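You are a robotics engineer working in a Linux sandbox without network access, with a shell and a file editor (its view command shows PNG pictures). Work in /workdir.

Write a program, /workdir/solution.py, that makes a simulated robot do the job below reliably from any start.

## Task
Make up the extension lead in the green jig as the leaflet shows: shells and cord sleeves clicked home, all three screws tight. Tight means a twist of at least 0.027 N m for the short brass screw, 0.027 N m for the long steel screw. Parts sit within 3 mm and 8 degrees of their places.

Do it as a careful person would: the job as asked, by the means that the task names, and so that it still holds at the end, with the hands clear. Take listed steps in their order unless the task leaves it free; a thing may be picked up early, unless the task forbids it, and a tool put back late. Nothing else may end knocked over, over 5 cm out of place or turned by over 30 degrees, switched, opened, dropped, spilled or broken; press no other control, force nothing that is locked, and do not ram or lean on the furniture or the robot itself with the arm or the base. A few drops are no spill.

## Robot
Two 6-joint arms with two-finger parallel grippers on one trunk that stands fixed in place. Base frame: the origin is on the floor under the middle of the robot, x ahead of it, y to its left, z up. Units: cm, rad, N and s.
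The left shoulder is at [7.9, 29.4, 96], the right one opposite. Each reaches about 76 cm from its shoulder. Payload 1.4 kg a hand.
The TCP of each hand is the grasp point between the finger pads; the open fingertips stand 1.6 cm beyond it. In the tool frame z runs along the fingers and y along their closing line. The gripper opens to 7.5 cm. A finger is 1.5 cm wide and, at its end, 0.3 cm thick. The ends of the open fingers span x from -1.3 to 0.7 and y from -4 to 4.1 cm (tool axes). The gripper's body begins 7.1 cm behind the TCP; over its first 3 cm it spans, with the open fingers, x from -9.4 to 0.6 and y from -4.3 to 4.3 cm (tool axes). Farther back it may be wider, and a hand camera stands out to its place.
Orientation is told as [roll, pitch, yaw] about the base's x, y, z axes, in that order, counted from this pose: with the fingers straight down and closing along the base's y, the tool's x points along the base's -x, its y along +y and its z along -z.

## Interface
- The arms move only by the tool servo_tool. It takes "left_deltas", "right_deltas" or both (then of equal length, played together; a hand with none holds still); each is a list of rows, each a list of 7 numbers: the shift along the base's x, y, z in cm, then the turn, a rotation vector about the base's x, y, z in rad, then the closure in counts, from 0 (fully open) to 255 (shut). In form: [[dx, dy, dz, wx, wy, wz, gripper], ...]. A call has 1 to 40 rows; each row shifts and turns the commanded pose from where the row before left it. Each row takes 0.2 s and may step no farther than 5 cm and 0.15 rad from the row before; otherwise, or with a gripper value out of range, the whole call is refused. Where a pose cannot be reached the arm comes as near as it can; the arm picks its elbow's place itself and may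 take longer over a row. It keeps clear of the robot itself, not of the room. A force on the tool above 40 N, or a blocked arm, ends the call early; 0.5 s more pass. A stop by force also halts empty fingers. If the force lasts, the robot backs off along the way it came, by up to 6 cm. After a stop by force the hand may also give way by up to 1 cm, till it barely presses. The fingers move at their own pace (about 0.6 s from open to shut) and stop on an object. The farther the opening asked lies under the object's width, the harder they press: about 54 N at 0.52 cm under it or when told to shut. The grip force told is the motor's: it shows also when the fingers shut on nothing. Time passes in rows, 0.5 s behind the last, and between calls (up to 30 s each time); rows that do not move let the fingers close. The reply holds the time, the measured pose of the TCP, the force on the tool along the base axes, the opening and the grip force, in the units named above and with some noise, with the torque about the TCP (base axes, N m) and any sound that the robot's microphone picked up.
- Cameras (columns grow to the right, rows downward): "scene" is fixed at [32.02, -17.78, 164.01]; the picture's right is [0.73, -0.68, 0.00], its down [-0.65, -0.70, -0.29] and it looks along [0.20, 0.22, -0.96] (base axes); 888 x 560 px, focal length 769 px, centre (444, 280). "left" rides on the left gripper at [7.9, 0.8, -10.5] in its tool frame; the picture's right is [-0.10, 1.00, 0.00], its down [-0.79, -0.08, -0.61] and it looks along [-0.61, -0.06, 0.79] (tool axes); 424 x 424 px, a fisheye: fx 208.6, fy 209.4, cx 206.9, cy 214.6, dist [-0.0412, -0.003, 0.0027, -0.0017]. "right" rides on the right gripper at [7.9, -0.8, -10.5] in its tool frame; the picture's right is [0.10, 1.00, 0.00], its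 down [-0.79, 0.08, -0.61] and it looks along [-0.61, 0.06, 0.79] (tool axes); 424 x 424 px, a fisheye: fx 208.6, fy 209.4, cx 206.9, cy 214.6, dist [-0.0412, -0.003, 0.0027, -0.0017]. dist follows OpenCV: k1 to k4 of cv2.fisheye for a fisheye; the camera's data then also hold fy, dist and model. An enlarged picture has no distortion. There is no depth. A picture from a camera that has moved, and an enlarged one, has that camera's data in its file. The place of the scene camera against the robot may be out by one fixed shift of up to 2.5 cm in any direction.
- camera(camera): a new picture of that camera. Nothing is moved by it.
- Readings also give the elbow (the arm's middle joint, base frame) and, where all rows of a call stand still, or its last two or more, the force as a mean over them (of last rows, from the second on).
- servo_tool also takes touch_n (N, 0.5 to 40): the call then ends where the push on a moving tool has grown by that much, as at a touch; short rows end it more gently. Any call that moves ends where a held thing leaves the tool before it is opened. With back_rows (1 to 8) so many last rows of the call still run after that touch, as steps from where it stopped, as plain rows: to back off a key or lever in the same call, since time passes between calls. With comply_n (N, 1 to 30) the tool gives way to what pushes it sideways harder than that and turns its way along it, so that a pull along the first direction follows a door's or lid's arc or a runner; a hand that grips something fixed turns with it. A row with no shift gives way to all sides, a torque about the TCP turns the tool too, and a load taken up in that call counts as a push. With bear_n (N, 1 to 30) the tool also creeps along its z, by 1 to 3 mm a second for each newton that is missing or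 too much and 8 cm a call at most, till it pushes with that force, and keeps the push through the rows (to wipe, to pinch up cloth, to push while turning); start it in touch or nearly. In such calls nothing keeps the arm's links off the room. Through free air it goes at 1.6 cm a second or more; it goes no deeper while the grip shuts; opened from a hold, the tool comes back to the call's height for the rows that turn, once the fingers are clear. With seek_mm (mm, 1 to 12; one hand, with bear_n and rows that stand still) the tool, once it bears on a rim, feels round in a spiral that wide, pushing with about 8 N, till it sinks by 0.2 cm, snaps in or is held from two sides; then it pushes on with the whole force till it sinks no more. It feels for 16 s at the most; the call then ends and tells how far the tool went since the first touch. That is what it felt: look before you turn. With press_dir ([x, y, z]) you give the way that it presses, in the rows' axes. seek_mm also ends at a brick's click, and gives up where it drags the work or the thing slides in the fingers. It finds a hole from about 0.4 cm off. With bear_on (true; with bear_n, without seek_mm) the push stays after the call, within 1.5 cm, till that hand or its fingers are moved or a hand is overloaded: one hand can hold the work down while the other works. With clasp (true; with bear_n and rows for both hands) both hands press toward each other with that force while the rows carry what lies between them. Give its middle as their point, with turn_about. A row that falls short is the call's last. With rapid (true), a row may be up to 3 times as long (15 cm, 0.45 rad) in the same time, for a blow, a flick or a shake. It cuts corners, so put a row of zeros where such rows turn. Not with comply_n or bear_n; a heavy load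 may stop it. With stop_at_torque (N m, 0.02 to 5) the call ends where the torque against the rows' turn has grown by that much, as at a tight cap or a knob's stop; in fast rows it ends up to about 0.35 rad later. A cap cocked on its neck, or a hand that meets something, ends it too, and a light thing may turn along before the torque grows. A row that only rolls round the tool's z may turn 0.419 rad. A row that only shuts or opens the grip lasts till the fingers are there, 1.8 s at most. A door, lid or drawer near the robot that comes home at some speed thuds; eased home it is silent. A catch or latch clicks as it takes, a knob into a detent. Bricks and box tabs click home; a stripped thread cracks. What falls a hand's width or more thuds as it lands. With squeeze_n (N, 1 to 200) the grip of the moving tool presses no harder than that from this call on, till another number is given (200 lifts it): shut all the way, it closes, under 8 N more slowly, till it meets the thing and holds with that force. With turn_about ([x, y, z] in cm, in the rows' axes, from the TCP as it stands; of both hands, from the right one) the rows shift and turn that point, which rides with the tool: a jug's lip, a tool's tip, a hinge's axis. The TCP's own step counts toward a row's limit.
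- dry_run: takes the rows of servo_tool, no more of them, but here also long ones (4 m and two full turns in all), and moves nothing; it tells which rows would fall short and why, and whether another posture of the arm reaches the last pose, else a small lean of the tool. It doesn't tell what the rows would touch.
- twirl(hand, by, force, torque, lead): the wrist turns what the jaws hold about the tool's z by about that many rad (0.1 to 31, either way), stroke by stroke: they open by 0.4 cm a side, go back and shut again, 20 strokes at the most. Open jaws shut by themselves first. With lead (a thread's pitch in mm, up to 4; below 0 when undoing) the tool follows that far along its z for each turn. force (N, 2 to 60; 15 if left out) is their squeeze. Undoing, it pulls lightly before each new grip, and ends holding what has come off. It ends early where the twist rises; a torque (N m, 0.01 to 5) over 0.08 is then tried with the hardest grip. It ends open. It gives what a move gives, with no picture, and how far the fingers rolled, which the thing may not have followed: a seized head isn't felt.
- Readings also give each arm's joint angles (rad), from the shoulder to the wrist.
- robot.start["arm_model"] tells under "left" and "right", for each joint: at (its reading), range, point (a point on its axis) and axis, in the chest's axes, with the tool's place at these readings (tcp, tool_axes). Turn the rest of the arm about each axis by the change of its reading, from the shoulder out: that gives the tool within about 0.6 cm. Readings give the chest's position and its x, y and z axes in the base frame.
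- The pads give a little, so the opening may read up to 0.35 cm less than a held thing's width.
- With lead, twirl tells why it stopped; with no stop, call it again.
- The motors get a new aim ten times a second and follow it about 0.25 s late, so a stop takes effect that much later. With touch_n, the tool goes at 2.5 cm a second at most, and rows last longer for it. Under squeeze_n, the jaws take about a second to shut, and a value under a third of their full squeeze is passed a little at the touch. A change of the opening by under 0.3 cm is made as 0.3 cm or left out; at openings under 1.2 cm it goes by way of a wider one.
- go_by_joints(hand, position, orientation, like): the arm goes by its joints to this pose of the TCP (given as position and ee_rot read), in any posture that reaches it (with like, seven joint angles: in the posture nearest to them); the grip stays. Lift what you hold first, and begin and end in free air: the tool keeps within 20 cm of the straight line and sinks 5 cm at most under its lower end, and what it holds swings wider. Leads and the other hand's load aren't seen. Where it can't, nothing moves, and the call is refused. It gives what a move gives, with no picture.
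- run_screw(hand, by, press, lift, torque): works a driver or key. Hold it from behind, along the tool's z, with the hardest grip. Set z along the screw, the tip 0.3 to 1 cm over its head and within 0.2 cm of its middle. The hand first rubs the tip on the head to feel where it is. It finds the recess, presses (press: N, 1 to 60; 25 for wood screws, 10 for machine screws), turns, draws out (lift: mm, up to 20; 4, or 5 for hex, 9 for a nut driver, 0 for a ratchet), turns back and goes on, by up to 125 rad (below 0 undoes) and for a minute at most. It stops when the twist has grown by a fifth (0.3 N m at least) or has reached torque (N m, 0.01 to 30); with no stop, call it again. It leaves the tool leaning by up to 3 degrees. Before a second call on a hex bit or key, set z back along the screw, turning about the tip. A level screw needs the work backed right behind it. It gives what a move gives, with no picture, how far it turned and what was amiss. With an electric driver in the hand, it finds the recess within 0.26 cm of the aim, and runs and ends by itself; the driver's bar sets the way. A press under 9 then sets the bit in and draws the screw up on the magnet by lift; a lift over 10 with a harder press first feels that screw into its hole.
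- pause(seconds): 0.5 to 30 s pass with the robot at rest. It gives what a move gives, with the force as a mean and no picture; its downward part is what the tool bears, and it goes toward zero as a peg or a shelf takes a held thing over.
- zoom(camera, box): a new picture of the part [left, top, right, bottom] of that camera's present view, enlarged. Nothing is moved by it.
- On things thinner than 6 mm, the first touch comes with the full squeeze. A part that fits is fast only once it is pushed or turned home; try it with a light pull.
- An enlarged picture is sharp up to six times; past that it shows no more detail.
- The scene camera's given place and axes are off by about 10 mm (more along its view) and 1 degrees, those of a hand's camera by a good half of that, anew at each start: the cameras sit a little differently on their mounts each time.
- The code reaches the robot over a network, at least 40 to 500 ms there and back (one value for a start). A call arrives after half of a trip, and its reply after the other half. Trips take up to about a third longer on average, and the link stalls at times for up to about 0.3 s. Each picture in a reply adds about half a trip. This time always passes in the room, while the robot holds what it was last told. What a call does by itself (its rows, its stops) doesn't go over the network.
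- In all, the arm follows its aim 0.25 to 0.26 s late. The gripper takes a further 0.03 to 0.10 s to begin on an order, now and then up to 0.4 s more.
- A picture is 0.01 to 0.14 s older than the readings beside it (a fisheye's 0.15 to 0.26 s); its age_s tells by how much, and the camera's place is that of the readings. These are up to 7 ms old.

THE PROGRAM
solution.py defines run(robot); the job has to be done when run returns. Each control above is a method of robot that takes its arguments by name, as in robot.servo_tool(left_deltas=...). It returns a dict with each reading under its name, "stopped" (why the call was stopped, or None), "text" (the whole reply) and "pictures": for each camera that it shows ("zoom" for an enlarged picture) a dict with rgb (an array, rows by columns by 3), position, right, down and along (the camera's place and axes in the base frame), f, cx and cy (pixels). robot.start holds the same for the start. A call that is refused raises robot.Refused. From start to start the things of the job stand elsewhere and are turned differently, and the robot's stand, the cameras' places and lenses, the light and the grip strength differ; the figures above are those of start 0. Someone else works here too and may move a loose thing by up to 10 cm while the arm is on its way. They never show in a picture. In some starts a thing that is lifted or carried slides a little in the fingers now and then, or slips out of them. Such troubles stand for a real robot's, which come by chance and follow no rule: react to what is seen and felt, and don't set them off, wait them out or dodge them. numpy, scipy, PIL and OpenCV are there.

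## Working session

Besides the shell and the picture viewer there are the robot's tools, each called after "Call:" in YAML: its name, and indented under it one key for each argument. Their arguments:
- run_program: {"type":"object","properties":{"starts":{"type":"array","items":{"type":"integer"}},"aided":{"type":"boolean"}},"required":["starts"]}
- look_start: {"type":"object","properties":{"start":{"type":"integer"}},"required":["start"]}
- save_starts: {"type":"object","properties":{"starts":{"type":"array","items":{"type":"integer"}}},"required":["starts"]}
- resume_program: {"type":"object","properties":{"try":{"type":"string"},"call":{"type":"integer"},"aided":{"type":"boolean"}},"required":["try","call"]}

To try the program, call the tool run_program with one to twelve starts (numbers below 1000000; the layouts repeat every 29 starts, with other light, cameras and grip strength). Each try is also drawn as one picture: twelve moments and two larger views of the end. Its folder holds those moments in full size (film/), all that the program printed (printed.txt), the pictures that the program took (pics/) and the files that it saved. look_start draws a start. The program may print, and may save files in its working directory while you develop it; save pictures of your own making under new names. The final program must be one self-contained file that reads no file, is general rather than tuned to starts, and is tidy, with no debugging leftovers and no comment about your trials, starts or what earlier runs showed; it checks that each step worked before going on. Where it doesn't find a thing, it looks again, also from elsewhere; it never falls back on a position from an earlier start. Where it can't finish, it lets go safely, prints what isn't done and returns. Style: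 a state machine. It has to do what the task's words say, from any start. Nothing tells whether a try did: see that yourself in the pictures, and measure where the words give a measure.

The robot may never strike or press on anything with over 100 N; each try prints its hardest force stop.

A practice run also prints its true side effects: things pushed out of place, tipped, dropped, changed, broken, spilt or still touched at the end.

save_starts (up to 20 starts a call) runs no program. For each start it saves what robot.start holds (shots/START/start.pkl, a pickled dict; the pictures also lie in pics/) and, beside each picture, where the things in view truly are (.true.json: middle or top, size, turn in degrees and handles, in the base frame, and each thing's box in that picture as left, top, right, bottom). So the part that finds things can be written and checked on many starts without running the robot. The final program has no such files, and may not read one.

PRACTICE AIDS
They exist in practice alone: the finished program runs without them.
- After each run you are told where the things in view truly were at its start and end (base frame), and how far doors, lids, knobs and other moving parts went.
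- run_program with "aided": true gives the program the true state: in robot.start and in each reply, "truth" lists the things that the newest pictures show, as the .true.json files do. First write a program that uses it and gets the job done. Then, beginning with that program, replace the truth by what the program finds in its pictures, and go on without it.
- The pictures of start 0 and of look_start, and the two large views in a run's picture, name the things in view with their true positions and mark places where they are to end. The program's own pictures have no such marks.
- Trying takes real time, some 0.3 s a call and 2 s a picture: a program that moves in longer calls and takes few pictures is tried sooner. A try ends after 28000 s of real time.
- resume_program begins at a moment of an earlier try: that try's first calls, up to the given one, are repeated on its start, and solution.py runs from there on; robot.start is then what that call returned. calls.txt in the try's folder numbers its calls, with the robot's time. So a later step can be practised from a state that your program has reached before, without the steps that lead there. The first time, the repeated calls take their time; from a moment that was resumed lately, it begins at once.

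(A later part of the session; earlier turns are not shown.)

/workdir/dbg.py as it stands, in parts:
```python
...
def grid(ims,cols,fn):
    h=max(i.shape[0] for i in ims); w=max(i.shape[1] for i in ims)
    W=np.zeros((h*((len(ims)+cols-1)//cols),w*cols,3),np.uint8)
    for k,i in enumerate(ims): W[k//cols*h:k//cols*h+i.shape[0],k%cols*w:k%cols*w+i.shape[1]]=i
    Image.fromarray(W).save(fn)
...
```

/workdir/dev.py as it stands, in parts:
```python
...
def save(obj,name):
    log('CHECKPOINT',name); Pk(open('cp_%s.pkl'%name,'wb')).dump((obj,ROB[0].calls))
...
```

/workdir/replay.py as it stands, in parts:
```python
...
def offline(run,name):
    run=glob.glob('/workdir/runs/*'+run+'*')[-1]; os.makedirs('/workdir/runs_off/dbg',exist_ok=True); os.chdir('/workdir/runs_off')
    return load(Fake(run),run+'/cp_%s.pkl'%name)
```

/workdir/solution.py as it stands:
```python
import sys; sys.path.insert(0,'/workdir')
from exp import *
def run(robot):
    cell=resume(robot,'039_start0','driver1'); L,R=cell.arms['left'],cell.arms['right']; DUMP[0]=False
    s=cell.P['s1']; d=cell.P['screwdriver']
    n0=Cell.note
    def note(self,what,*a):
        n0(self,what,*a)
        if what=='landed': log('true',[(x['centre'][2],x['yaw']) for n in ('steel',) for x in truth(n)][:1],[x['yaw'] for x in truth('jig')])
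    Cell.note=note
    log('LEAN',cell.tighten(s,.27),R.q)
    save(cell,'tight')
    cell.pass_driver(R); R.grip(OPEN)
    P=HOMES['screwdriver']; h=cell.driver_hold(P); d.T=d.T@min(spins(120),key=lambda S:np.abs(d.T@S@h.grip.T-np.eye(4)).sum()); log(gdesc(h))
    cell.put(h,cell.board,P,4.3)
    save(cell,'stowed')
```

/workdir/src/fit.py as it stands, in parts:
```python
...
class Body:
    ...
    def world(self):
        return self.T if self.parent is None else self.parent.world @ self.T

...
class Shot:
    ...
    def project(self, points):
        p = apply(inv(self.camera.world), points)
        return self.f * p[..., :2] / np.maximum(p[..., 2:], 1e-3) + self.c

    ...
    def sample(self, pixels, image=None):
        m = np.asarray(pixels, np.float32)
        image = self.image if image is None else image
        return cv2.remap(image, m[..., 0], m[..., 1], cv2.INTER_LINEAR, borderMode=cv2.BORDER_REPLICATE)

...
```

```bash
cd /workdir/src; cat fit.py; cat ../dev.py
```

```text
import cv2
import numpy as np
from scipy.spatial import ConvexHull
from kin import *

# ---------------------------------------------------------------- solids


def box(x0, x1, y0, y1, z0, z1):
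    return np.array([(x, y, z) for x in (x0, x1) for y in (y0, y1) for z in (z0, z1)], float)


def prism(outline, z0, z1):
    return np.array([(x, y, z) for x, y in outline for z in (z0, z1)], float)


def lathe(profile, x=0.0, y=0.0, sides=20):
    """Corners of a convex body turned about z; the profile lists (z, radius)."""
    a = (np.arange(sides) + 0.5) * 2 * np.pi / sides
    return np.vstack([np.c_[x + r * np.cos(a), y + r * np.sin(a), np.full(sides, z)] for z, r in profile])


def ring(x, y, z, r, sides=20):
    """A closed line on an upward face: the rim of a hole."""
    points = lathe([(z, r)], x, y, sides)
    return np.vstack([points, points[:1]])


def along_line(a, b, step):
    n = max(1, int(round(np.linalg.norm(b - a) / step)))
    return a + ((np.arange(n) + 0.5) / n)[:, None] * (b - a)


class Solid:
    """A union of convex pieces, with points along the edges that a camera can see.

    Within its halo, the edges of other things are taken to be hidden.
    """

    halo = -0.012

    def __init__(self, pieces, step=0.1, lines=(), plain=()):
        planes, self.first, samples, owner, coarse = [], [], [], [], []
        self.step = step
        for index, corners in enumerate(list(pieces) + list(plain)):
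            hull = ConvexHull(corners)
            faces = np.unique(np.round(hull.equations, 5) + 0.0, axis=0)
            self.first.append(sum(map(len, planes)))
            planes.append(faces)
            if index < len(pieces):
                samples.append(np.vstack(self._edges(hull, step)))
                owner += [index] * len(samples[-1])
            else:
                coarse.append(np.vstack(self._edges(hull, 1.2))[:, :3])
        self.planes = np.vstack(planes)
        self.pieces = list(pieces) + list(plain)
        self.corners = np.vstack(self.pieces)
        self.low, self.high = self.corners.min(0), self.corners.max(0)
        self.middle, self.radius = (self.low + self.high) / 2, np.linalg.norm(self.high - self.low) / 2
        rows = np.vstack(samples) if samples else np.zeros((0, 13))
        if len(rows):
            p, n1, n2 = rows[:, :3], rows[:, 6:9], rows[:, 9:12]
            cosine = (n1 * n2).sum(1, keepdims=True)
            joined = np.zeros(len(rows), bool)
            for a, b in ((n1, n2), (n2, n1)):
                d = self.piece_distances(p + 0.012 * unit(b - cosine * a) - 0.004 * a)
                d[np.arange(len(rows)), owner] = 1.0
                joined |= d.min(1) < 0
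            rows = rows[~joined]
        up = np.array([0, 0, 1.0])
        for line in lines:
            for a, b in zip(line[:-1], line[1:]):
                points = along_line(a, b, step)
                rest = np.r_[unit(b - a), up, up, np.linalg.norm(b - a) / len(points) / step]
                rows = np.vstack([rows, np.c_[points, np.tile(rest, (len(points), 1))]])
        self.points, self.tangents, self.n1, self.n2 = (rows[:, k:k + 3] for k in (0, 3, 6, 9))
        self.weights = np.minimum(rows[:, 12], 1.0)
        outline = np.vstack([self.corners, self.points] + coarse)
        self.outline = outline[np.unique(np.round(outline / 0.14), axis=0, return_index=True)[1]]
        cosine = (self.n1 * self.n2).sum(1)
        self.sharp = (cosine < 0.7) | (cosine > 0.99999)

    @staticmethod
    def _edges(hull, step):
        rows, normals = [], hull.equations[:, :3]
        for i, (face, near) in enumerate(zip(hull.simplices, hull.neighbors)):
            for k, j in enumerate(near):
                if j > i and normals[i] @ normals[j] < 0.9995:
                    a, b = hull.points[np.delete(face, k)]
                    points = along_line(a, b, step)
                    rest = np.r_[unit(b - a), normals[i], normals[j], np.linalg.norm(b - a) / len(points) / step]
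                    rows.append(np.c_[points, np.tile(rest, (len(points), 1))])
        return rows

    def piece_distances(self, points):
        return np.maximum.reduceat(points @ self.planes[:, :3].T + self.planes[:, 3], self.first, axis=1)

    def distance(self, points):
        """A lower bound of each point's distance from the solid; below 0 inside it."""
        return self.piece_distances(points).min(1)

    def nearest(self, points, reach):
        """The least distance of any of the points from the solid, if it is under the reach."""
        points = points[((points > self.low - reach) & (points < self.high + reach)).all(1)]
        return min(reach, self.distance(points).min()) if len(points) else reach

    def hides(self, eye, points, grow=-0.012):
        """Which of the points lie behind the solid, seen from the eye."""
        hidden = np.zeros(len(points), bool)
        ray = points - eye
        with np.errstate(divide="ignore", invalid="ignore"):
            t0, t1 = (self.low - 2 * abs(grow) - eye) / ray, (self.high + 2 * abs(grow) - eye) / ray
        near = np.flatnonzero(np.maximum(np.fmin(t0, t1).max(1), 0) < np.minimum(np.fmax(t0, t1).min(1), 1))
        if len(near):
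            start = (self.planes[:, :3] @ eye + self.planes[:, 3] - grow).astype(np.float32)
            rate = (ray[near] @ self.planes[:, :3].T).astype(np.float32)
            rate[rate == 0] = 1e-9
            t = -start / rate
            enter = np.maximum.reduceat(np.where(rate < 0, t, 0), self.first, axis=1)
            leave = np.minimum.reduceat(np.where(rate > 0, t, 1), self.first, axis=1)
            hidden[near] = (enter < leave).any(1)
        return hidden

    def facing(self, eye):
        """Indices of the edge points that would show from the eye if nothing stood before them."""
        ray = eye - self.points
        f1, f2 = (ray * self.n1).sum(1) > 0, (ray * self.n2).sum(1) > 0
        return np.flatnonzero((f1 != f2) | (self.sharp & f1 & f2))


# ---------------------------------------------------------------- bodies and pictures


def motion(u):
    return pose(rot(u[3:]), u[:3])


def twist(T):
    return np.r_[T[:3, 3], rotvec(T[:3, :3])]


def adjoint(T):
    """Takes a small motion told in the frame T to the same motion told in T's parent."""
    R, (x, y, z) = T[:3, :3], T[:3, 3]
    return np.block([[R, np.array([[0, -z, y], [z, 0, -x], [-y, x, 0]]) @ R], [np.zeros((3, 3)), R]])


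class Body:
    """A rigid thing: its pose on a parent (or the board), and the doubt about it in its own axes."""

    def __init__(self, T, solid=None, parent=None):
        self.T, self.solid, self.parent = T, solid, parent
        self.cov = np.zeros((6, 6))

    @property
    def world(self):
        return self.T if self.parent is None else self.parent.world @ self.T

    def line(self):
        return [self] + ([] if self.parent is None else self.parent.line())

    def doubt(self, spread, frame=None, anew=False):
        """Widen the doubt by these spreads (cm, rad) along the axes of a frame on the board."""
        A = np.diag(spread) if frame is None else adjoint(inv(self.world) @ frame) * spread
        self.cov = A @ A.T + (0 if anew else self.cov)
        return self

    @property
    def middle(self):
        return apply(self.world, self.solid.middle)

    def attach(self, parent):
        self.T = self.world if parent is None else inv(parent.world) @ self.world
        self.parent = parent


class Shot:
    """An undistorted picture, taken by a camera body (x right, y down, z ahead)."""

    def __init__(self, picture, camera):
        self.rgb, self.camera = picture["rgb"], camera
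        self.f, self.c = picture["f"], np.array([picture["cx"], picture["cy"]]) - 0.5
        self.size = np.array(self.rgb.shape[1::-1])
        self.image = cv2.GaussianBlur(self.rgb.astype(np.float32), (0, 0), 0.7)

    def project(self, points):
        p = apply(inv(self.camera.world), points)
        return self.f * p[..., :2] / np.maximum(p[..., 2:], 1e-3) + self.c

    def rays(self, pixels):
        d = (np.asarray(pixels, float) - self.c) / self.f
        return np.concatenate([d, np.ones(d.shape[:-1] + (1,))], -1) @ self.camera.world[:3, :3].T

    def on_level(self, pixels, z):
        d, eye = self.rays(pixels), self.camera.world[:3, 3]
        return eye + d * (z - eye[2]) / d[..., 2:]

    def inside(self, pixels, margin=0):
        return ((pixels >= margin) & (pixels <= self.size - 1 - margin)).all(-1)

    def sample(self, pixels, image=None):
        m = np.asarray(pixels, np.float32)
        image = self.image if image is None else image
        return cv2.remap(image, m[..., 0], m[..., 1], cv2.INTER_LINEAR, borderMode=cv2.BORDER_REPLICATE)

    def shows(self, points, screens, owner=None):
        """Which of the points (of the owner) lie in the picture with none of the screens before them."""
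        index = np.flatnonzero(self.inside(self.project(points), 3))
        for screen in screens:
            if len(index):
                back, grow = inv(screen.world), screen.solid.halo if owner is None or owner.solid.halo < 0 else -0.012
                index = index[~screen.solid.hides(apply(back, self.camera.world[:3, 3]), apply(back, points[index]), grow)]
        return np.isin(np.arange(len(points)), index)


def camera_pose(picture):
    u, _, v = np.linalg.svd(np.array([picture[k] for k in ("right", "down", "along")], float).T)
    return pose(u @ v, picture["position"])


# ---------------------------------------------------------------- fitting bodies to pictures

EDGE_CONTRAST, CHANCE = 5.0, 0.25


class Edges:
    """The edge points of a body that should show in a picture."""

    def __init__(self, shot, body, screens, limit=600):
        self.shot, self.body = shot, body
        solid, T = body.solid, body.world
        index = solid.facing(apply(inv(T), shot.camera.world[:3, 3]))
        index = index[shot.inside(shot.project(apply(T, solid.points[index])), 3)]
        if len(index) > 2 * limit:
            index = index[np.linspace(0, len(index) - 1, 2 * limit).astype(int)]
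        others = [s for s in screens if s is not body and s.solid is not None]
        index = index[shot.shows(apply(T, solid.points[index]), [body] + others, body)]
        self.points = solid.points[index]
        world = apply(T, self.points)
        self.pixels = shot.project(world)
        t = shot.project(world + 0.01 * solid.tangents[index] @ T[:3, :3].T) - self.pixels
        length = np.linalg.norm(t, axis=1) + 1e-12
        self.normals = np.c_[-t[:, 1], t[:, 0]] / length[:, None]
        self.weights = solid.weights[index] * solid.step * length / 0.01

    def probe(self, reach):
        """Along each normal: the offsets of the picture's edges that cross it, and their strength."""
        s = np.arange(-reach - 2, reach + 3, dtype=float)
        line = self.pixels[:, None] + s[None, :, None] * self.normals[:, None]
        side = np.c_[self.normals[:, 1], -self.normals[:, 0]][:, None]
        a, b, c = (self.shot.sample(line + k * side) for k in (-1.5, 0, 1.5))
        mean = (a + b + c) / 3
        g = np.linalg.norm(mean[:, 2:] - mean[:, :-2], axis=2) / 2
        along = np.linalg.norm(c - a, axis=2)[:, 2:-2] / 3
        left, mid, right = g[:, :-2], g[:, 1:-1], g[:, 2:]
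        peak = (mid > left) & (mid >= right) & self.shot.inside(line[:, 2:-2], 1)
        self.offsets = s[2:-2] + np.where(peak, 0.5 * (left - right) / np.minimum(left - 2 * mid + right, -1e-6), 0)
        self.strength = peak * mid ** 2 / (mid ** 2 + EDGE_CONTRAST ** 2 + 4 * along ** 2)

    def misses(self, width):
        """How far each point lies from those edges now, and how hard each of them pulls."""
        moved = self.shot.project(apply(self.body.world, self.points)) - self.pixels
        miss = self.offsets - (moved * self.normals).sum(1)[:, None]
        return miss, self.strength * np.exp(-0.5 * (miss / width) ** 2)

    def rates(self, frame):
        """Pixels that each point moves along its normal for a small motion of it with the frame."""
        camera, world = self.shot.camera.world, apply(self.body.world, self.points)
        p, n = apply(inv(camera), world), self.normals
        g = np.c_[n, -(n * p[:, :2]).sum(1) / p[:, 2]] * (self.shot.f / p[:, 2:]) @ camera[:3, :3].T
        return np.c_[g @ frame[:3, :3], np.cross(world - frame[:3, 3], g) @ frame[:3, :3]]


class Fit:
    """Moves the free bodies, each within its doubt, till the seen bodies' edges lie on the pictures'.

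    A view is a picture, the bodies to be seen in it, and those that may stand before them.
    """

    def __init__(self, views, free):
        self.views, self.free = views, free
        self.start = [b.T for b in free]
        self.roots = []
        for body in free:
            values, vectors = np.linalg.eigh(body.cov)
            self.roots.append(vectors * np.sqrt(np.maximum(values, 0)))
        self.u = np.zeros(6 * len(free))
        self.tally = []

    def set(self, u):
        self.u = u
        for k, body in enumerate(self.free):
            body.T = self.start[k] @ motion(self.roots[k] @ u[6 * k:6 * k + 6])

    def adopt(self):
        """Go on from where the free bodies have been put meanwhile."""
        moves = [twist(inv(start) @ body.T) for start, body in zip(self.start, self.free)]
        self.set(np.concatenate([np.linalg.lstsq(root, move, rcond=1e-5)[0] for root, move in zip(self.roots, moves)]))
        return self

    def edges(self, limit=600):
        every = (Edges(shot, body, screens, limit) for shot, seen, screens in self.views for body in seen)
        return [e for e in every if e.weights.sum() > 12]

    def jacobian(self, e):
        J = np.zeros((len(e.points), len(self.u)))
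        for k, body in enumerate(self.free):
            sign = (body in e.body.line()) - (body in e.shot.camera.line())
            if sign:
                J[:, 6 * k:6 * k + 6] = sign * e.rates(body.world) @ self.roots[k]
        return J

    def solve(self, widths=(5, 3, 1.8, 1.0), limit=600):
        self.H = np.eye(len(self.u))
        for width in widths:
            edges = self.edges(limit)
            for e in edges:
                e.probe(int(2.5 * width + 2))
            rates = [self.jacobian(e) for e in edges]
            for _ in range(5):
                self.H, b = np.eye(len(self.u)), -self.u
                for e, J in zip(edges, rates):
                    miss, pull = e.misses(width)
                    w = e.weights / (pull.sum(1) + 0.25) / (8 + e.weights.sum() / 80) / max(0.5 * width, 0.6) ** 2
                    self.H += J.T @ (J * (w * pull.sum(1))[:, None])
                    b = b + J.T @ (w * (pull * miss).sum(1))
                self.set(self.u + 1.3 * np.linalg.solve(self.H, b))
        self.tally = [(e.body, e.shot, e.weights @ e.misses(widths[-1])[1].max(1), e.weights.sum()) for e in edges]
        return self

    def lengths(self, body=None, shot=None):
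        """How much of the edges (pixels; of one body, in one picture, or all) was found, and how much should show."""
        rows = [row[2:] for row in self.tally if body in (None, row[0]) and shot in (None, row[1])]
        return np.sum(rows + [(0, 1e-9)], axis=0)

    def share(self, body=None, shot=None):
        return np.divide(*self.lengths(body, shot))

    def evidence(self, body=None):
        """How much likelier (as a logarithm) the pictures are with the bodies there than without."""
        return sum(2.5 * (found - CHANCE * length) / (8 + length / 80) for seen, _, found, length in self.tally if body in (None, seen))

    def keep(self):
        """Narrow the doubts by what the pictures told."""
        C = np.linalg.inv(self.H)
        for k, body in enumerate(self.free):
            body.cov = self.roots[k] @ C[6 * k:6 * k + 6, 6 * k:6 * k + 6] @ self.roots[k].T
        return self

    def undo(self):
        self.set(np.zeros(len(self.u)))

    def first_view(self):
        """The first picture's edge points: pixels, normals, weights, and their rates for the free bodies."""
        edges = [e for e in self.edges(250) if e.shot is self.views[0][0]]
        if not edges:
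            return None
        pixels, normals, weights = (np.concatenate([getattr(e, k) for e in edges]) for k in ("pixels", "normals", "weights"))
        return pixels, normals, weights / weights.sum(), np.vstack([self.jacobian(e) for e in edges])

    def slides(self, maps, cell, steps):
        """Starts for the fit, with their scores, that slide the edges over the first picture onto like edges."""
        view = self.first_view()
        if view is None:
            return []
        pixels, normals, weights, J = view
        offsets = np.stack(np.meshgrid(steps, steps), -1)
        score = np.zeros(offsets.shape[:2], np.float32)
        bins = np.round(np.arctan2(normals[:, 1], normals[:, 0]) / np.pi * len(maps)).astype(int) % len(maps)
        for k, plane in enumerate(maps):
            if (bins == k).any():
                where = (pixels[bins == k][:, None] + offsets.reshape(1, -1, 2)).astype(np.float32)
                values = cv2.remap(plane, where[..., 0], where[..., 1], cv2.INTER_LINEAR, borderValue=float(plane.mean()))
                score += (weights[bins == k] @ values).reshape(score.shape)
        peaks = np.argwhere(score >= cv2.dilate(score, np.ones((5, 5), np.uint8)))
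        H = np.eye(len(self.u)) + J.T @ (J * weights[:, None]) * 20 / cell ** 2
        return [(score[p], self.u + np.linalg.solve(H, J.T @ (weights * (normals @ offsets[p])) * 20 / cell ** 2))
                for p in sorted(map(tuple, peaks), key=lambda p: -score[p])[:3]]

    def search(self, count=6):
        """Fit from the likeliest starts within the doubts, and go on from the best of them."""
        view, first = self.first_view(), self.u
        if view is None:
            return self.solve()
        _, normals, weights, J = view
        J, normals = J * np.sqrt(weights)[:, None], normals * np.sqrt(weights)[:, None]
        spread = np.linalg.norm(J, 2) * 1.4
        _, sizes, warps = np.linalg.svd(J - normals @ np.linalg.lstsq(normals, J, rcond=None)[0], full_matrices=False)
        cell = max(1.5, spread / 10, sizes[0] / 4)
        span = int(2.8 * spread / cell) + 3
        maps, steps = oriented_edges(self.views[0][0], cell), cell * np.arange(-span, span + 1)
        levels = [np.linspace(-1.8, 1.8, 2 * n + 1) if n else [0] for n in np.minimum(sizes[:3] / cell * 0.8 + 0.3, (3, 2, 1)).astype(int)]
        starts = []
        for level in product(*levels):
            if np.linalg.norm(level) < 2.3:
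                self.set(first + np.array(level) @ warps[:3])
                starts += self.slides(maps, cell, steps)
        widths, tried = [w for w in (12, 8, 5) if w < 2.2 * cell] + [3, 2], []
        for u in [first] + [u for _, u in sorted(starts, key=lambda s: 0.001 * s[1] @ s[1] - s[0])[:count]]:
            self.set(u)
            self.solve(widths, 200)
            tried.append((self.evidence() - 0.4 * self.u @ self.u, self.u))
        self.set(max(tried, key=lambda t: t[0])[1])
        return self.solve((2.5, 1.6, 1.0))


def oriented_edges(shot, blur, count=8):
    """For each of some directions: how much edge with that normal lies near each pixel."""
    gx, gy = (cv2.Sobel(shot.image, cv2.CV_32F, *d, ksize=3) / 8 for d in ((1, 0), (0, 1)))
    xx, xy, yy = (cv2.GaussianBlur((a * b).sum(2), (0, 0), 1.0) for a, b in ((gx, gx), (gx, gy), (gy, gy)))
    total = xx + yy + EDGE_CONTRAST ** 2
    maps = []
    for angle in np.arange(count) * 2 * np.pi / count:
        match = np.maximum((xx - yy) * np.cos(angle) + 2 * xy * np.sin(angle), 0) / total
        plane = cv2.GaussianBlur((match ** 2).astype(np.float32), (0, 0), blur)
        maps.append(np.sqrt(plane))
    return maps
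"""development harness: logging, overlays, checkpoints"""
import os
os.environ['OMP_NUM_THREADS']='1'; os.environ['OPENBLAS_NUM_THREADS']='1'
import sys; sys.path.insert(0,'/workdir'); sys.path.insert(0,'/workdir/src')
from dbg import *
from driving import *
cv2.setNumThreads(1)
DUMP=[True]; LOG=None; N=[0]; ROB=[None]; T0=time.time()
def log(*a):
    global LOG
    if LOG is None: LOG=open('log.txt','w'); os.makedirs('dbg',exist_ok=True)
    print('[%d %.0fs]'%(ROB[0].calls if ROB[0] else 0,ROB[0].t if ROB[0] else 0),*[(np.round(x,3) if isinstance(x,(float,np.floating,np.ndarray)) else x) for x in a],file=LOG,flush=True)
class Proxy:
    def __init__(s,r,calls=0): s.r=r; s.start=r.start; s.calls=calls; s.t=0; s.Refused=r.Refused; s.truth={}; s.see(r.start); ROB[0]=s
    def see(s,r):
        s.t=r.get('time_s',s.t)
        if r.get('truth'): s.last_truth=r['truth']
    def __getattr__(s,k):
        if k.startswith('__') or k in('r','last_truth'): raise AttributeError(k)
        def f(**a):
            r=getattr(s.r,k)(**a); s.calls+=1; s.see(r)
            if r.get('stopped'): log('STOPPED',r['stopped'])
            for l in r['text'].split('\n'):
                if 'sound' in l or 'heard' in l or 'click' in l or 'thud' in l or 'crack' in l: log('SOUND',l[:200])
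            return r
        return f
def short(b): return getattr(b,'kind','f' if b.solid in FINGERS.values() else 'hand')
def note(self,what,*a):
    if len(a)>=2 and isinstance(a[1],Fit):
        arm,fit=a[:2]; N[0]+=1
        seen=list(dict.fromkeys(r[0] for r in fit.tally)); L=fit.lengths
        log(what,'#%d'%N[0],arm.side[0],'/'.join('%.2f'%fit.share(None,v[0]) for v in fit.views),'u2=%.0f'%(fit.u@fit.u),' '.join('%s:%.2f/%d(%.0f)'%(short(b).replace(' shell','').replace(' ','_'),fit.share(b),L(b)[1],fit.evidence(b)) for b in seen if b in fit.free[:2] or short(b) in ('jig','f')),'|',' '.join(short(b)[0]+':'+','.join('%.2f'%v if k<3 else '%.1f'%v for k,v in enumerate(tw(inv(s)@b.T))) for s,b in list(zip(fit.start,fit.free))[:3] if not any(b is v[0].camera for v in fit.views) and np.abs(tw(inv(s)@b.T)).max()>0 or what=='camera'),*a[2:])
        if DUMP[0]:
            fr={}
            def frozen(b):
                if id(b) not in fr: fr[id(b)]=Body(b.world,b.solid); fr[id(b)].kind=short(b)
                return fr[id(b)]
            Pk(open('dbg/%04d.pkl'%N[0],'wb')).dump([(dict(rgb=sh.rgb,f=sh.f,cx=sh.c[0]+.5,cy=sh.c[1]+.5),sh.camera.world,[frozen(b) for b in seen_],[frozen(b) for b in scr if b.solid in SOLIDS.values() or b.solid in FINGERS.values()]) for sh,seen_,scr in fit.views])
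        ims=[overlay(sh,seen,scr,label='#%d %s %.2f'%(N[0],what,fit.share())) for sh,seen,scr in fit.views]
        Image.fromarray(np.hstack(ims)).save('dbg/%04d.jpg'%N[0],quality=92)
    elif what!='travel': log(what,*a)
Cell.note=note
def snap(cell,point,half=74,name=''):
    """scene camera zoom near a board point, for my own eyes"""
    r=cell.robot; p=r.start['pictures'].get('scene') or getattr(cell,'scene',None) or r.camera(camera='scene')['pictures']['scene']; cell.scene=p
    d=apply(inv(cell.arms['right'].base),point)-p['position']; z=d@p['along']; u,v=p['f']*(d@p['right'])/z+p['cx'],p['f']*(d@p['down'])/z+p['cy']
    h=int(half*.63); u=int(np.clip(u,half,888-half)); v=int(np.clip(v,h,560-h)); N[0]+=1
    q=r.zoom(camera='scene',box=[u-half,v-h,u+half,v+h]); Image.fromarray(q['pictures']['zoom']['rgb']).save('dbg/%04d.jpg'%N[0],quality=92); log('snap #%d'%N[0],name); return q
class Pk(pickle.Pickler):
    def persistent_id(s,o):
        if isinstance(o,Proxy): return 'robot'
        if isinstance(o,Solid):
            for k,v in SOLIDS.items():
                if v is o: return 'S:'+k
            for k,v in FINGERS.items():
                if v is o: return 'F:%d'%k
def save(obj,name):
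    log('CHECKPOINT',name); Pk(open('cp_%s.pkl'%name,'wb')).dump((obj,ROB[0].calls))
def undump(fn):
    class U(pickle.Unpickler):
        def persistent_load(s,i): return SOLIDS[i[2:]] if i[0]=='S' else FINGERS[int(i[2:])]
    return [(Shot(p,Body(T)),seen,scr) for p,T,seen,scr in U(open(fn,'rb')).load()]
def load(robot,fn):
    px=Proxy(robot)
    class U(pickle.Unpickler):
        def persistent_load(s,i): return px if i=='robot' else SOLIDS[i[2:]] if i[0]=='S' else FINGERS[int(i[2:])]
    obj,px.calls=U(open(fn,'rb')).load(); return obj

TR=None
_send=Arm.send
def send(self,commands,**o):
    global TR
    if TR is None: TR=open('trace.txt','w')
    pt=(0,0,TIP_Z); c0,r0=apply(self.base@self.command,pt),apply(self.base@self.read,pt); q0=self.q; R0=self.read; C0=self.command
    res=_send(self,commands,**o)
    c1,r1=apply(self.base@self.command,pt),apply(self.base@self.read,pt); f=lambda v,n=2:' '.join('%*.*f'%(n+4,n,x) for x in v)
    qc=inverse(self.side,self.command); qc=self.q if qc is None else qc
    print('%d %s n%-2d cmd %s | got %s | lag %s | F %s | qlag %s | at %s w%.2f'%(ROB[0].calls,self.side[0],len(commands),f(c1-c0),f(r1-r0),f(c1-r1),f(self.force,1),f(np.degrees(qc-self.q)),f(apply(self.T,pt)),self.width),o or '',res or '',file=TR,flush=True)
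    return res
Arm.send=send
```

```bash
cd /workdir; cat t4.py; ls; cat t3.py | head -50; ls runs/029_start1
```

```text
from replay import *
from detect import *
def colour(shot):
    im=np.log(cv2.resize(cv2.GaussianBlur(shot.rgb.astype(np.float32),(0,0),1.0),None,fx=.5,fy=.5,interpolation=cv2.INTER_AREA)+25)
    return im@np.array([[.33,1.2,.9],[.33,0,-1.8],[.33,-1.2,.9]],np.float32)
def odd(c,r):
    r=int(r); p=cv2.copyMakeBorder(c,r,r,r,r,cv2.BORDER_REFLECT); n=len(c); best=np.full(c.shape[:2],9,np.float32)
    for a in np.arange(0,2*np.pi,2.2/r):
        u,v=int(round(r+r*np.cos(a))),int(round(r+r*np.sin(a))); d=c-p[v:v+n,u:u+n]
        np.minimum(best,cv2.transform(d*d,np.ones((1,3))),out=best)
    return np.sqrt(best)
if __name__=='__main__':
  ims=[]
  for run,ts in (('028_start2',[(-36,-2),(-28,6),(-28,-10),(-20,-10)]),('029_start0',[(-28,-2),(-12,-2),(-28,-10),(-36,-2)]),('029_start8',[(-20,-2),(-20,6)]),('029_start6',[(-36,-2),(-28,-2)])):
    cell=offline(run,'scan')
    for tile,shot in cell.shots:
        if tuple(tile[:2]) in ts:
            t=time.time(); o=odd(colour(shot),14*1.7); print(time.time()-t)
            ims+=[cv2.resize(shot.rgb,(300,300),interpolation=cv2.INTER_AREA),cv2.resize(np.repeat(np.clip(o*1000,0,255).astype(np.uint8)[...,None],3,2),(300,300))]
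  grid(ims,6,'/workdir/pics/a.png')
__pycache__
a2.py
a3.py
an.py
big.py
cal1.py
cal2.py
cal3.py
cams1.pkl
cams2.pkl
cams3.pkl
crop.py
dbg.py
dev.py
exp.py
finger.pkl
finger2.pkl
fit5.pkl
hm.py
last.sh
mock.py
mont.py
objs.pkl
olddbg.py
oldfit.py
pfit.py
pics
plot.py
pm.py
reg1.py
reg2.py
reg3.py
reg4.py
reg5.py
replay.py
runs
runs_off
shots
show.py
solution.py
src
start0
study.py
t1.py
t2.py
t3.py
t4.py
t5.py
t6.py
t7.py
v1.py
v2.py
v3.py
v4.py
v5.py
v6.py
from replay import *
from detect import *
def cands(run):
    cell=offline(run,'scan'); out=[]; t0=time.time()
    for tile,shot in cell.shots:
        maps=strange_edges(shot,[cell.board,cell.jig],cell.parts+shot.hands)
        for kind in RESTS:
            for s,px,R in matches(shot,maps,kind,tile,4.3,3): out.append((s,kind,px,R,shot))
    print(run,time.time()-t0)
    return cell,out
if __name__=='__main__':
    rows=[]
    for run in sys.argv[1:]:
        cell,out=cands(run)
        for kind,n in (('prong',4),('rail',3),('steel screw',4),('brass screw',3),('cream upper shell',1)):
            got=[]
            for s,k,px,R,shot in sorted([o for o in out if o[1]==kind],key=lambda o:-o[0]):
                p=shot.on_level(px,0.2)
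                if any(np.linalg.norm(p-g)<1.3 for g in got): continue
                got.append(p); b=Body(pose(R,p-R@SOLIDS[k].middle),SOLIDS[k]); im=overlay(shot,[b]); h=int(28*(b.solid.radius+.8))
                im=cv2.resize(cv2.getRectSubPix(im,(2*h,2*h),tuple(map(float,px))),(120,120),interpolation=cv2.INTER_AREA); cv2.putText(im,'%s %.2f'%(k[:2],s),(2,12),0,.45,(0,255,0),1); rows.append(im)
                if len(got)==n: break
    grid(rows,15,'/workdir/pics/a.png')
calls.txt
cp_scan.pkl
dbg
film
film.png
log.txt
pics
printed.txt
solution.py
trace.txt
```

```bash
cd /workdir; cat replay.py dbg.py; cat > t8.py <<'E'
from replay import *
cell=offline('029_start1','scan')
print(len(cell.shots),[tuple(t[:2]) for t,s in cell.shots])
s=cell.shots[0][1]; print(s.rgb.shape,s.f,s.camera.world[:3,3])
# ortho mosaic
def mosaic(cell,px=22):
    W,H=int(88*px),int(40*px); out=np.zeros((H,W,3),np.uint8)
    for tile,shot in cell.shots:
        n=int(8*px); xs=tile[0]-4+(np.arange(n)+.5)/px; ys=tile[1]+4-(np.arange(n)+.5)/px
        P=np.stack([*np.meshgrid(xs,ys),np.zeros((n,n))],-1)
        im=shot.sample(shot.project(P),shot.rgb)
        u=int((tile[0]-4+56)*px); v=int((18-(tile[1]+4))*px)
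        out[v:v+n,u:u+n]=im
    return out
m=mosaic(cell); ys,xs=np.nonzero(m.sum(2)); Image.fromarray(m[ys.min():ys.max(),xs.min():xs.max()]).save('pics/a.png')
E
python3 t8.py; cat runs/029_start1/solution.py
```

```text
from dev import *
class Fake:
    """plays a run's recorded zooms back in order"""
    Refused=Exception
    def __init__(s,run):
        n=int(run.split('start')[1]); s.start=pickle.load(open('/workdir/shots/%d/start.pkl'%n,'rb')); s.f=sorted(glob.glob(run+'/pics/*_zoom.png')); s.k=0
    def zoom(s,camera,box):
        s.k+=1; return dict(pictures=dict(zoom=load_pic(s.f[s.k-1])),text='')
def fake_cell(run,cls=Handling):
    os.makedirs('/workdir/runs_off/dbg',exist_ok=True); os.chdir('/workdir/runs_off')
    cell=cls(Proxy(Fake(run)))
    for arm in cell.arms.values():
        def grip(o,sq=None,arm=arm):
            arm.width=o
            for b,sg in zip(arm.fingers,(1,-1)): b.T=shift(0,sg*o/2,0)
        arm.grip=grip
    return cell
if __name__=='__main__':
    cell=fake_cell(sys.argv[1]); L,R=cell.arms['left'],cell.arms['right']
    for arm in (L,R): t=time.time(); cell.calibrate_camera(arm); log(time.time()-t)
    t=time.time(); cell.find_board(R); log(time.time()-t,tw(inv(R.base)))
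    for arm in [R]*4+[L]*4:
        t=time.time(); cell.look(arm,np.zeros(3),9,search=True); log(time.time()-t,tw(inv(arm.base)),np.degrees(arm.errors[:6]))
def offline(run,name):
    run=glob.glob('/workdir/runs/*'+run+'*')[-1]; os.makedirs('/workdir/runs_off/dbg',exist_ok=True); os.chdir('/workdir/runs_off')
    return load(Fake(run),run+'/cp_%s.pkl'%name)
import sys; sys.path.insert(0,'/workdir/src')
from hand import *
import pickle,json,glob,time
from PIL import Image
np.set_printoptions(precision=3,suppress=True,linewidth=170)
COL=[(255,0,0),(0,60,255),(0,255,0),(255,0,255),(0,255,255),(255,255,0)]
def overlay(shot,bodies,screens=None,scale=1,gamma=.8,label=None):
    im=cv2.resize(np.ascontiguousarray(shot.rgb),None,fx=scale,fy=scale,interpolation=cv2.INTER_CUBIC); im=(255*(im/255.)**gamma).astype(np.uint8)
    for k,b in enumerate(bodies):
        if b.solid is None or not len(b.solid.points): continue
        for p in (Edges(shot,b,bodies if screens is None else screens,1500).pixels+.5)*scale-.5:
            x,y=int(round(p[0])),int(round(p[1]))
            if 0<=x<im.shape[1] and 0<=y<im.shape[0]: im[y,x]=COL[k%6]
    if label: cv2.putText(im,label,(3,14),0,.45,(0,0,0),3,cv2.LINE_AA); cv2.putText(im,label,(3,14),0,.45,(255,255,255),1,cv2.LINE_AA)
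    return im
def grid(ims,cols,fn):
    h=max(i.shape[0] for i in ims); w=max(i.shape[1] for i in ims)
    W=np.zeros((h*((len(ims)+cols-1)//cols),w*cols,3),np.uint8)
    for k,i in enumerate(ims): W[k//cols*h:k//cols*h+i.shape[0],k%cols*w:k%cols*w+i.shape[1]]=i
    Image.fromarray(W).save(fn)
def load_pic(fn):
    d=json.load(open(fn[:-4]+'.json')); d['rgb']=np.array(Image.open(fn).convert('RGB'))
    return d
def tw(T): t=twist(T); return np.r_[t[:3],np.degrees(t[3:])].round(2)
18 [(np.float64(-44.0), np.float64(-10.0)), (np.float64(-44.0), np.float64(-2.0)), (np.float64(-36.0), np.float64(-10.0)), (np.float64(-36.0), np.float64(-2.0)), (np.float64(-36.0), np.float64(6.0)), (np.float64(-44.0), np.float64(6.0)), (np.float64(-28.0), np.float64(-10.0)), (np.float64(-28.0), np.float64(-2.0)), (np.float64(-20.0), np.float64(-10.0)), (np.float64(-20.0), np.float64(-2.0)), (np.float64(-20.0), np.float64(6.0)), (np.float64(-12.0), np.float64(-2.0)), (np.float64(-12.0), np.float64(6.0)), (np.float64(-28.0), np.float64(6.0)), (np.float64(-12.0), np.float64(-10.0)), (np.float64(-4.0), np.float64(-10.0)), (np.float64(-4.0), np.float64(-2.0)), (np.float64(-4.0), np.float64(6.0))]
(424, 424, 3) 524.2 [-43.099   0.574  28.424]
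import sys; sys.path.insert(0,'/workdir')
from exp import *
def run(robot):
    cell=Planner(Proxy(robot)); startup(cell); log('real',time.time()-T0)
    cell.shots=cell.scan([t for t in TILES if -45<t[0]<0 and -11<t[1]<7]); log('real',time.time()-T0)
    save(cell,'scan')Traceback (most recent call last):
  File "/workdir/t8.py", line 15, in <module>
    m=mosaic(cell); ys,xs=np.nonzero(m.sum(2)); Image.fromarray(m[ys.min():ys.max(),xs.min():xs.max()]).save('pics/a.png')
                                                ~~~~~~~~~~~~~~~~~~~~~~~~~~~~~~~~~~~~~~~~~~~~~~~~~~~~~~~~~~~~^^^^^^^^^^^^^^
    fp = builtins.open(filename, "w+b")
FileNotFoundError: [Errno 2] No such file or directory: 'pics/a.png'
```

View /workdir/pics/a.png

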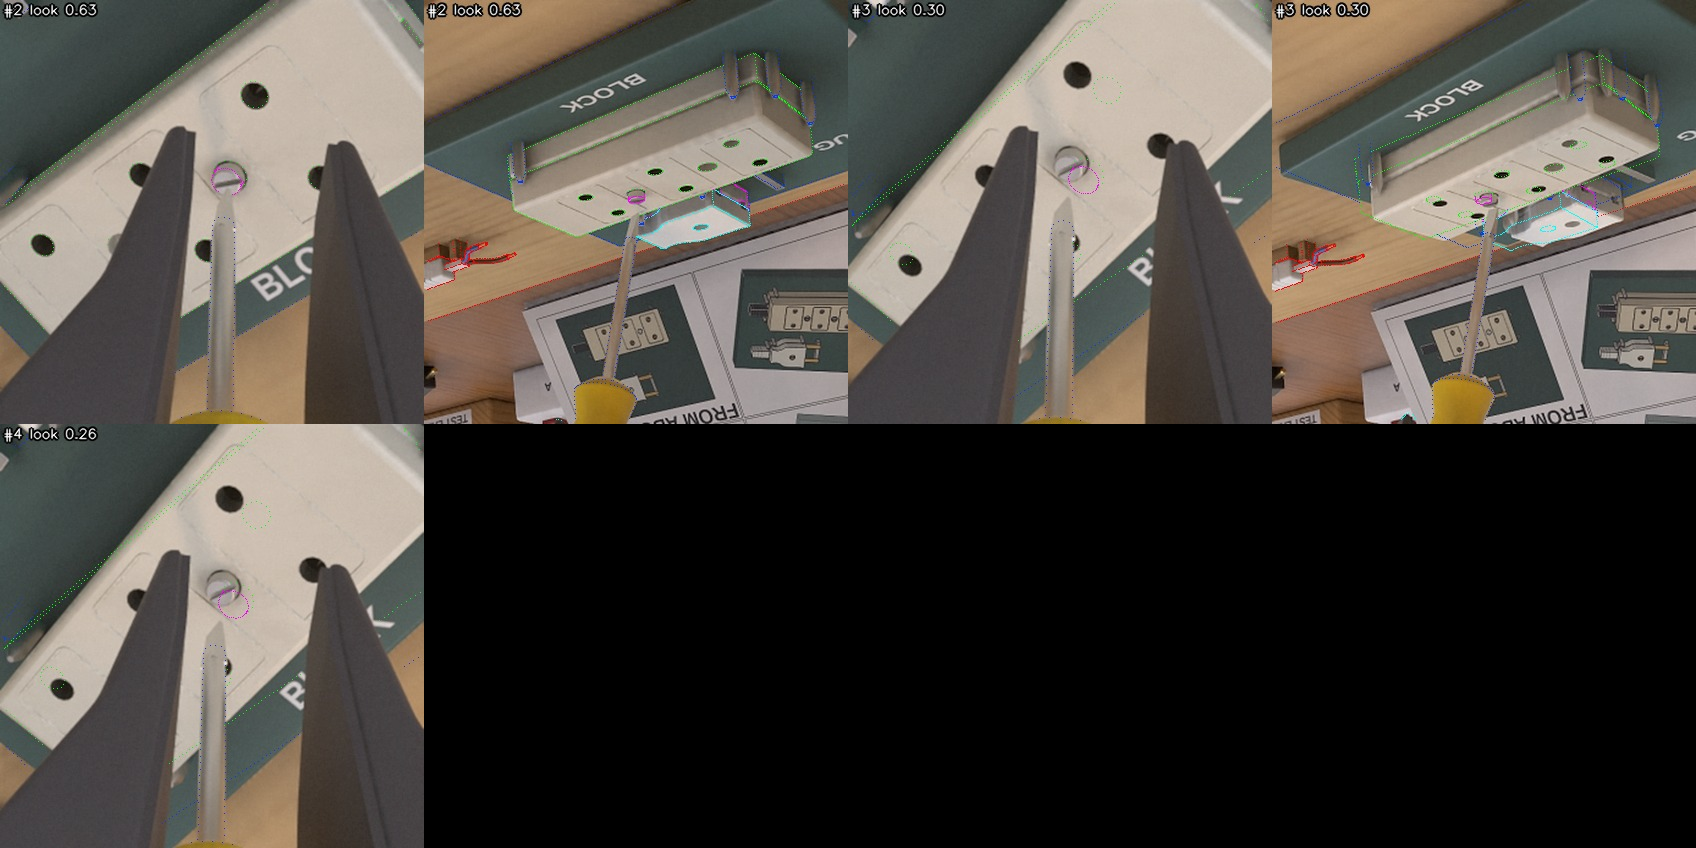

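```bash
cd /workdir; sed -i "s#'pics/a.png'#'/workdir/pics/a.png'#" t8.py; python3 t8.py >/dev/null
```

```text
(no output)
```

View /workdir/pics/a.png

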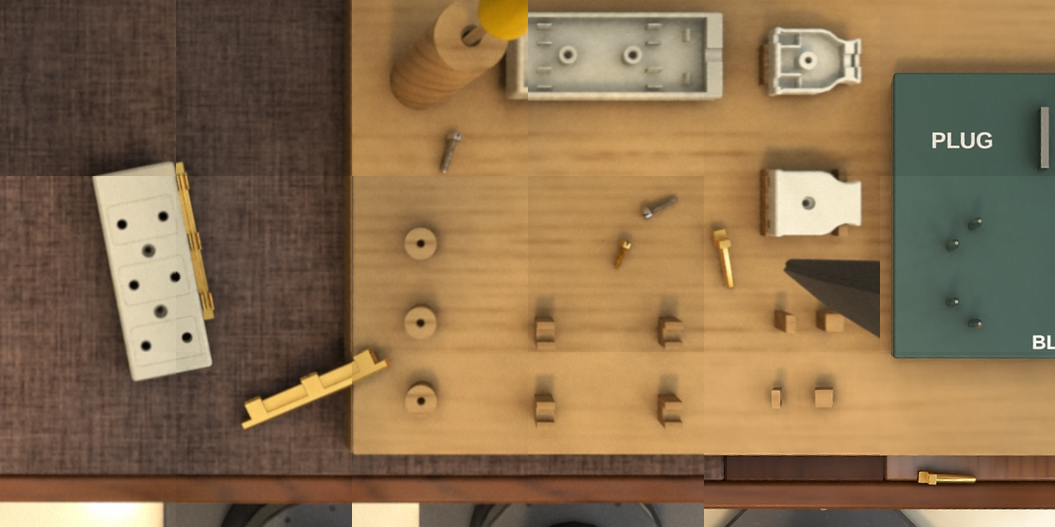

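```bash
cd /workdir; cat > t8.py <<'E'
from replay import *
def mosaic(cell,px=22):
    W,H=int(48*px),int(24*px); out=np.zeros((H,W,3),np.uint8)
    for tile,shot in cell.shots:
        n=int(8*px); xs=tile[0]-4+(np.arange(n)+.5)/px; ys=tile[1]+4-(np.arange(n)+.5)/px
        P=np.stack([*np.meshgrid(xs,ys),np.zeros((n,n))],-1)
        im=shot.sample(shot.project(P),shot.rgb)
        u=int((tile[0]-4+48)*px); v=int((10-(tile[1]+4))*px)
        out[v:v+n,u:u+n]=im
    return out
RUNS=['029_start0','029_start1','028_start2','029_start3','029_start4','028_start5']+['029_start%d'%k for k in range(6,14)]
if __name__=='__main__':
    ims=[]
    for r in RUNS:
        if r=='029_start1': continue
        m=mosaic(offline(r,'scan'),13); cv2.putText(m,r[9:],(3,18),0,.7,(0,255,0),2); ims.append(m)
    grid(ims,3,'/workdir/pics/a.png')
E
python3 t8.py
```

```text
(no output)
```

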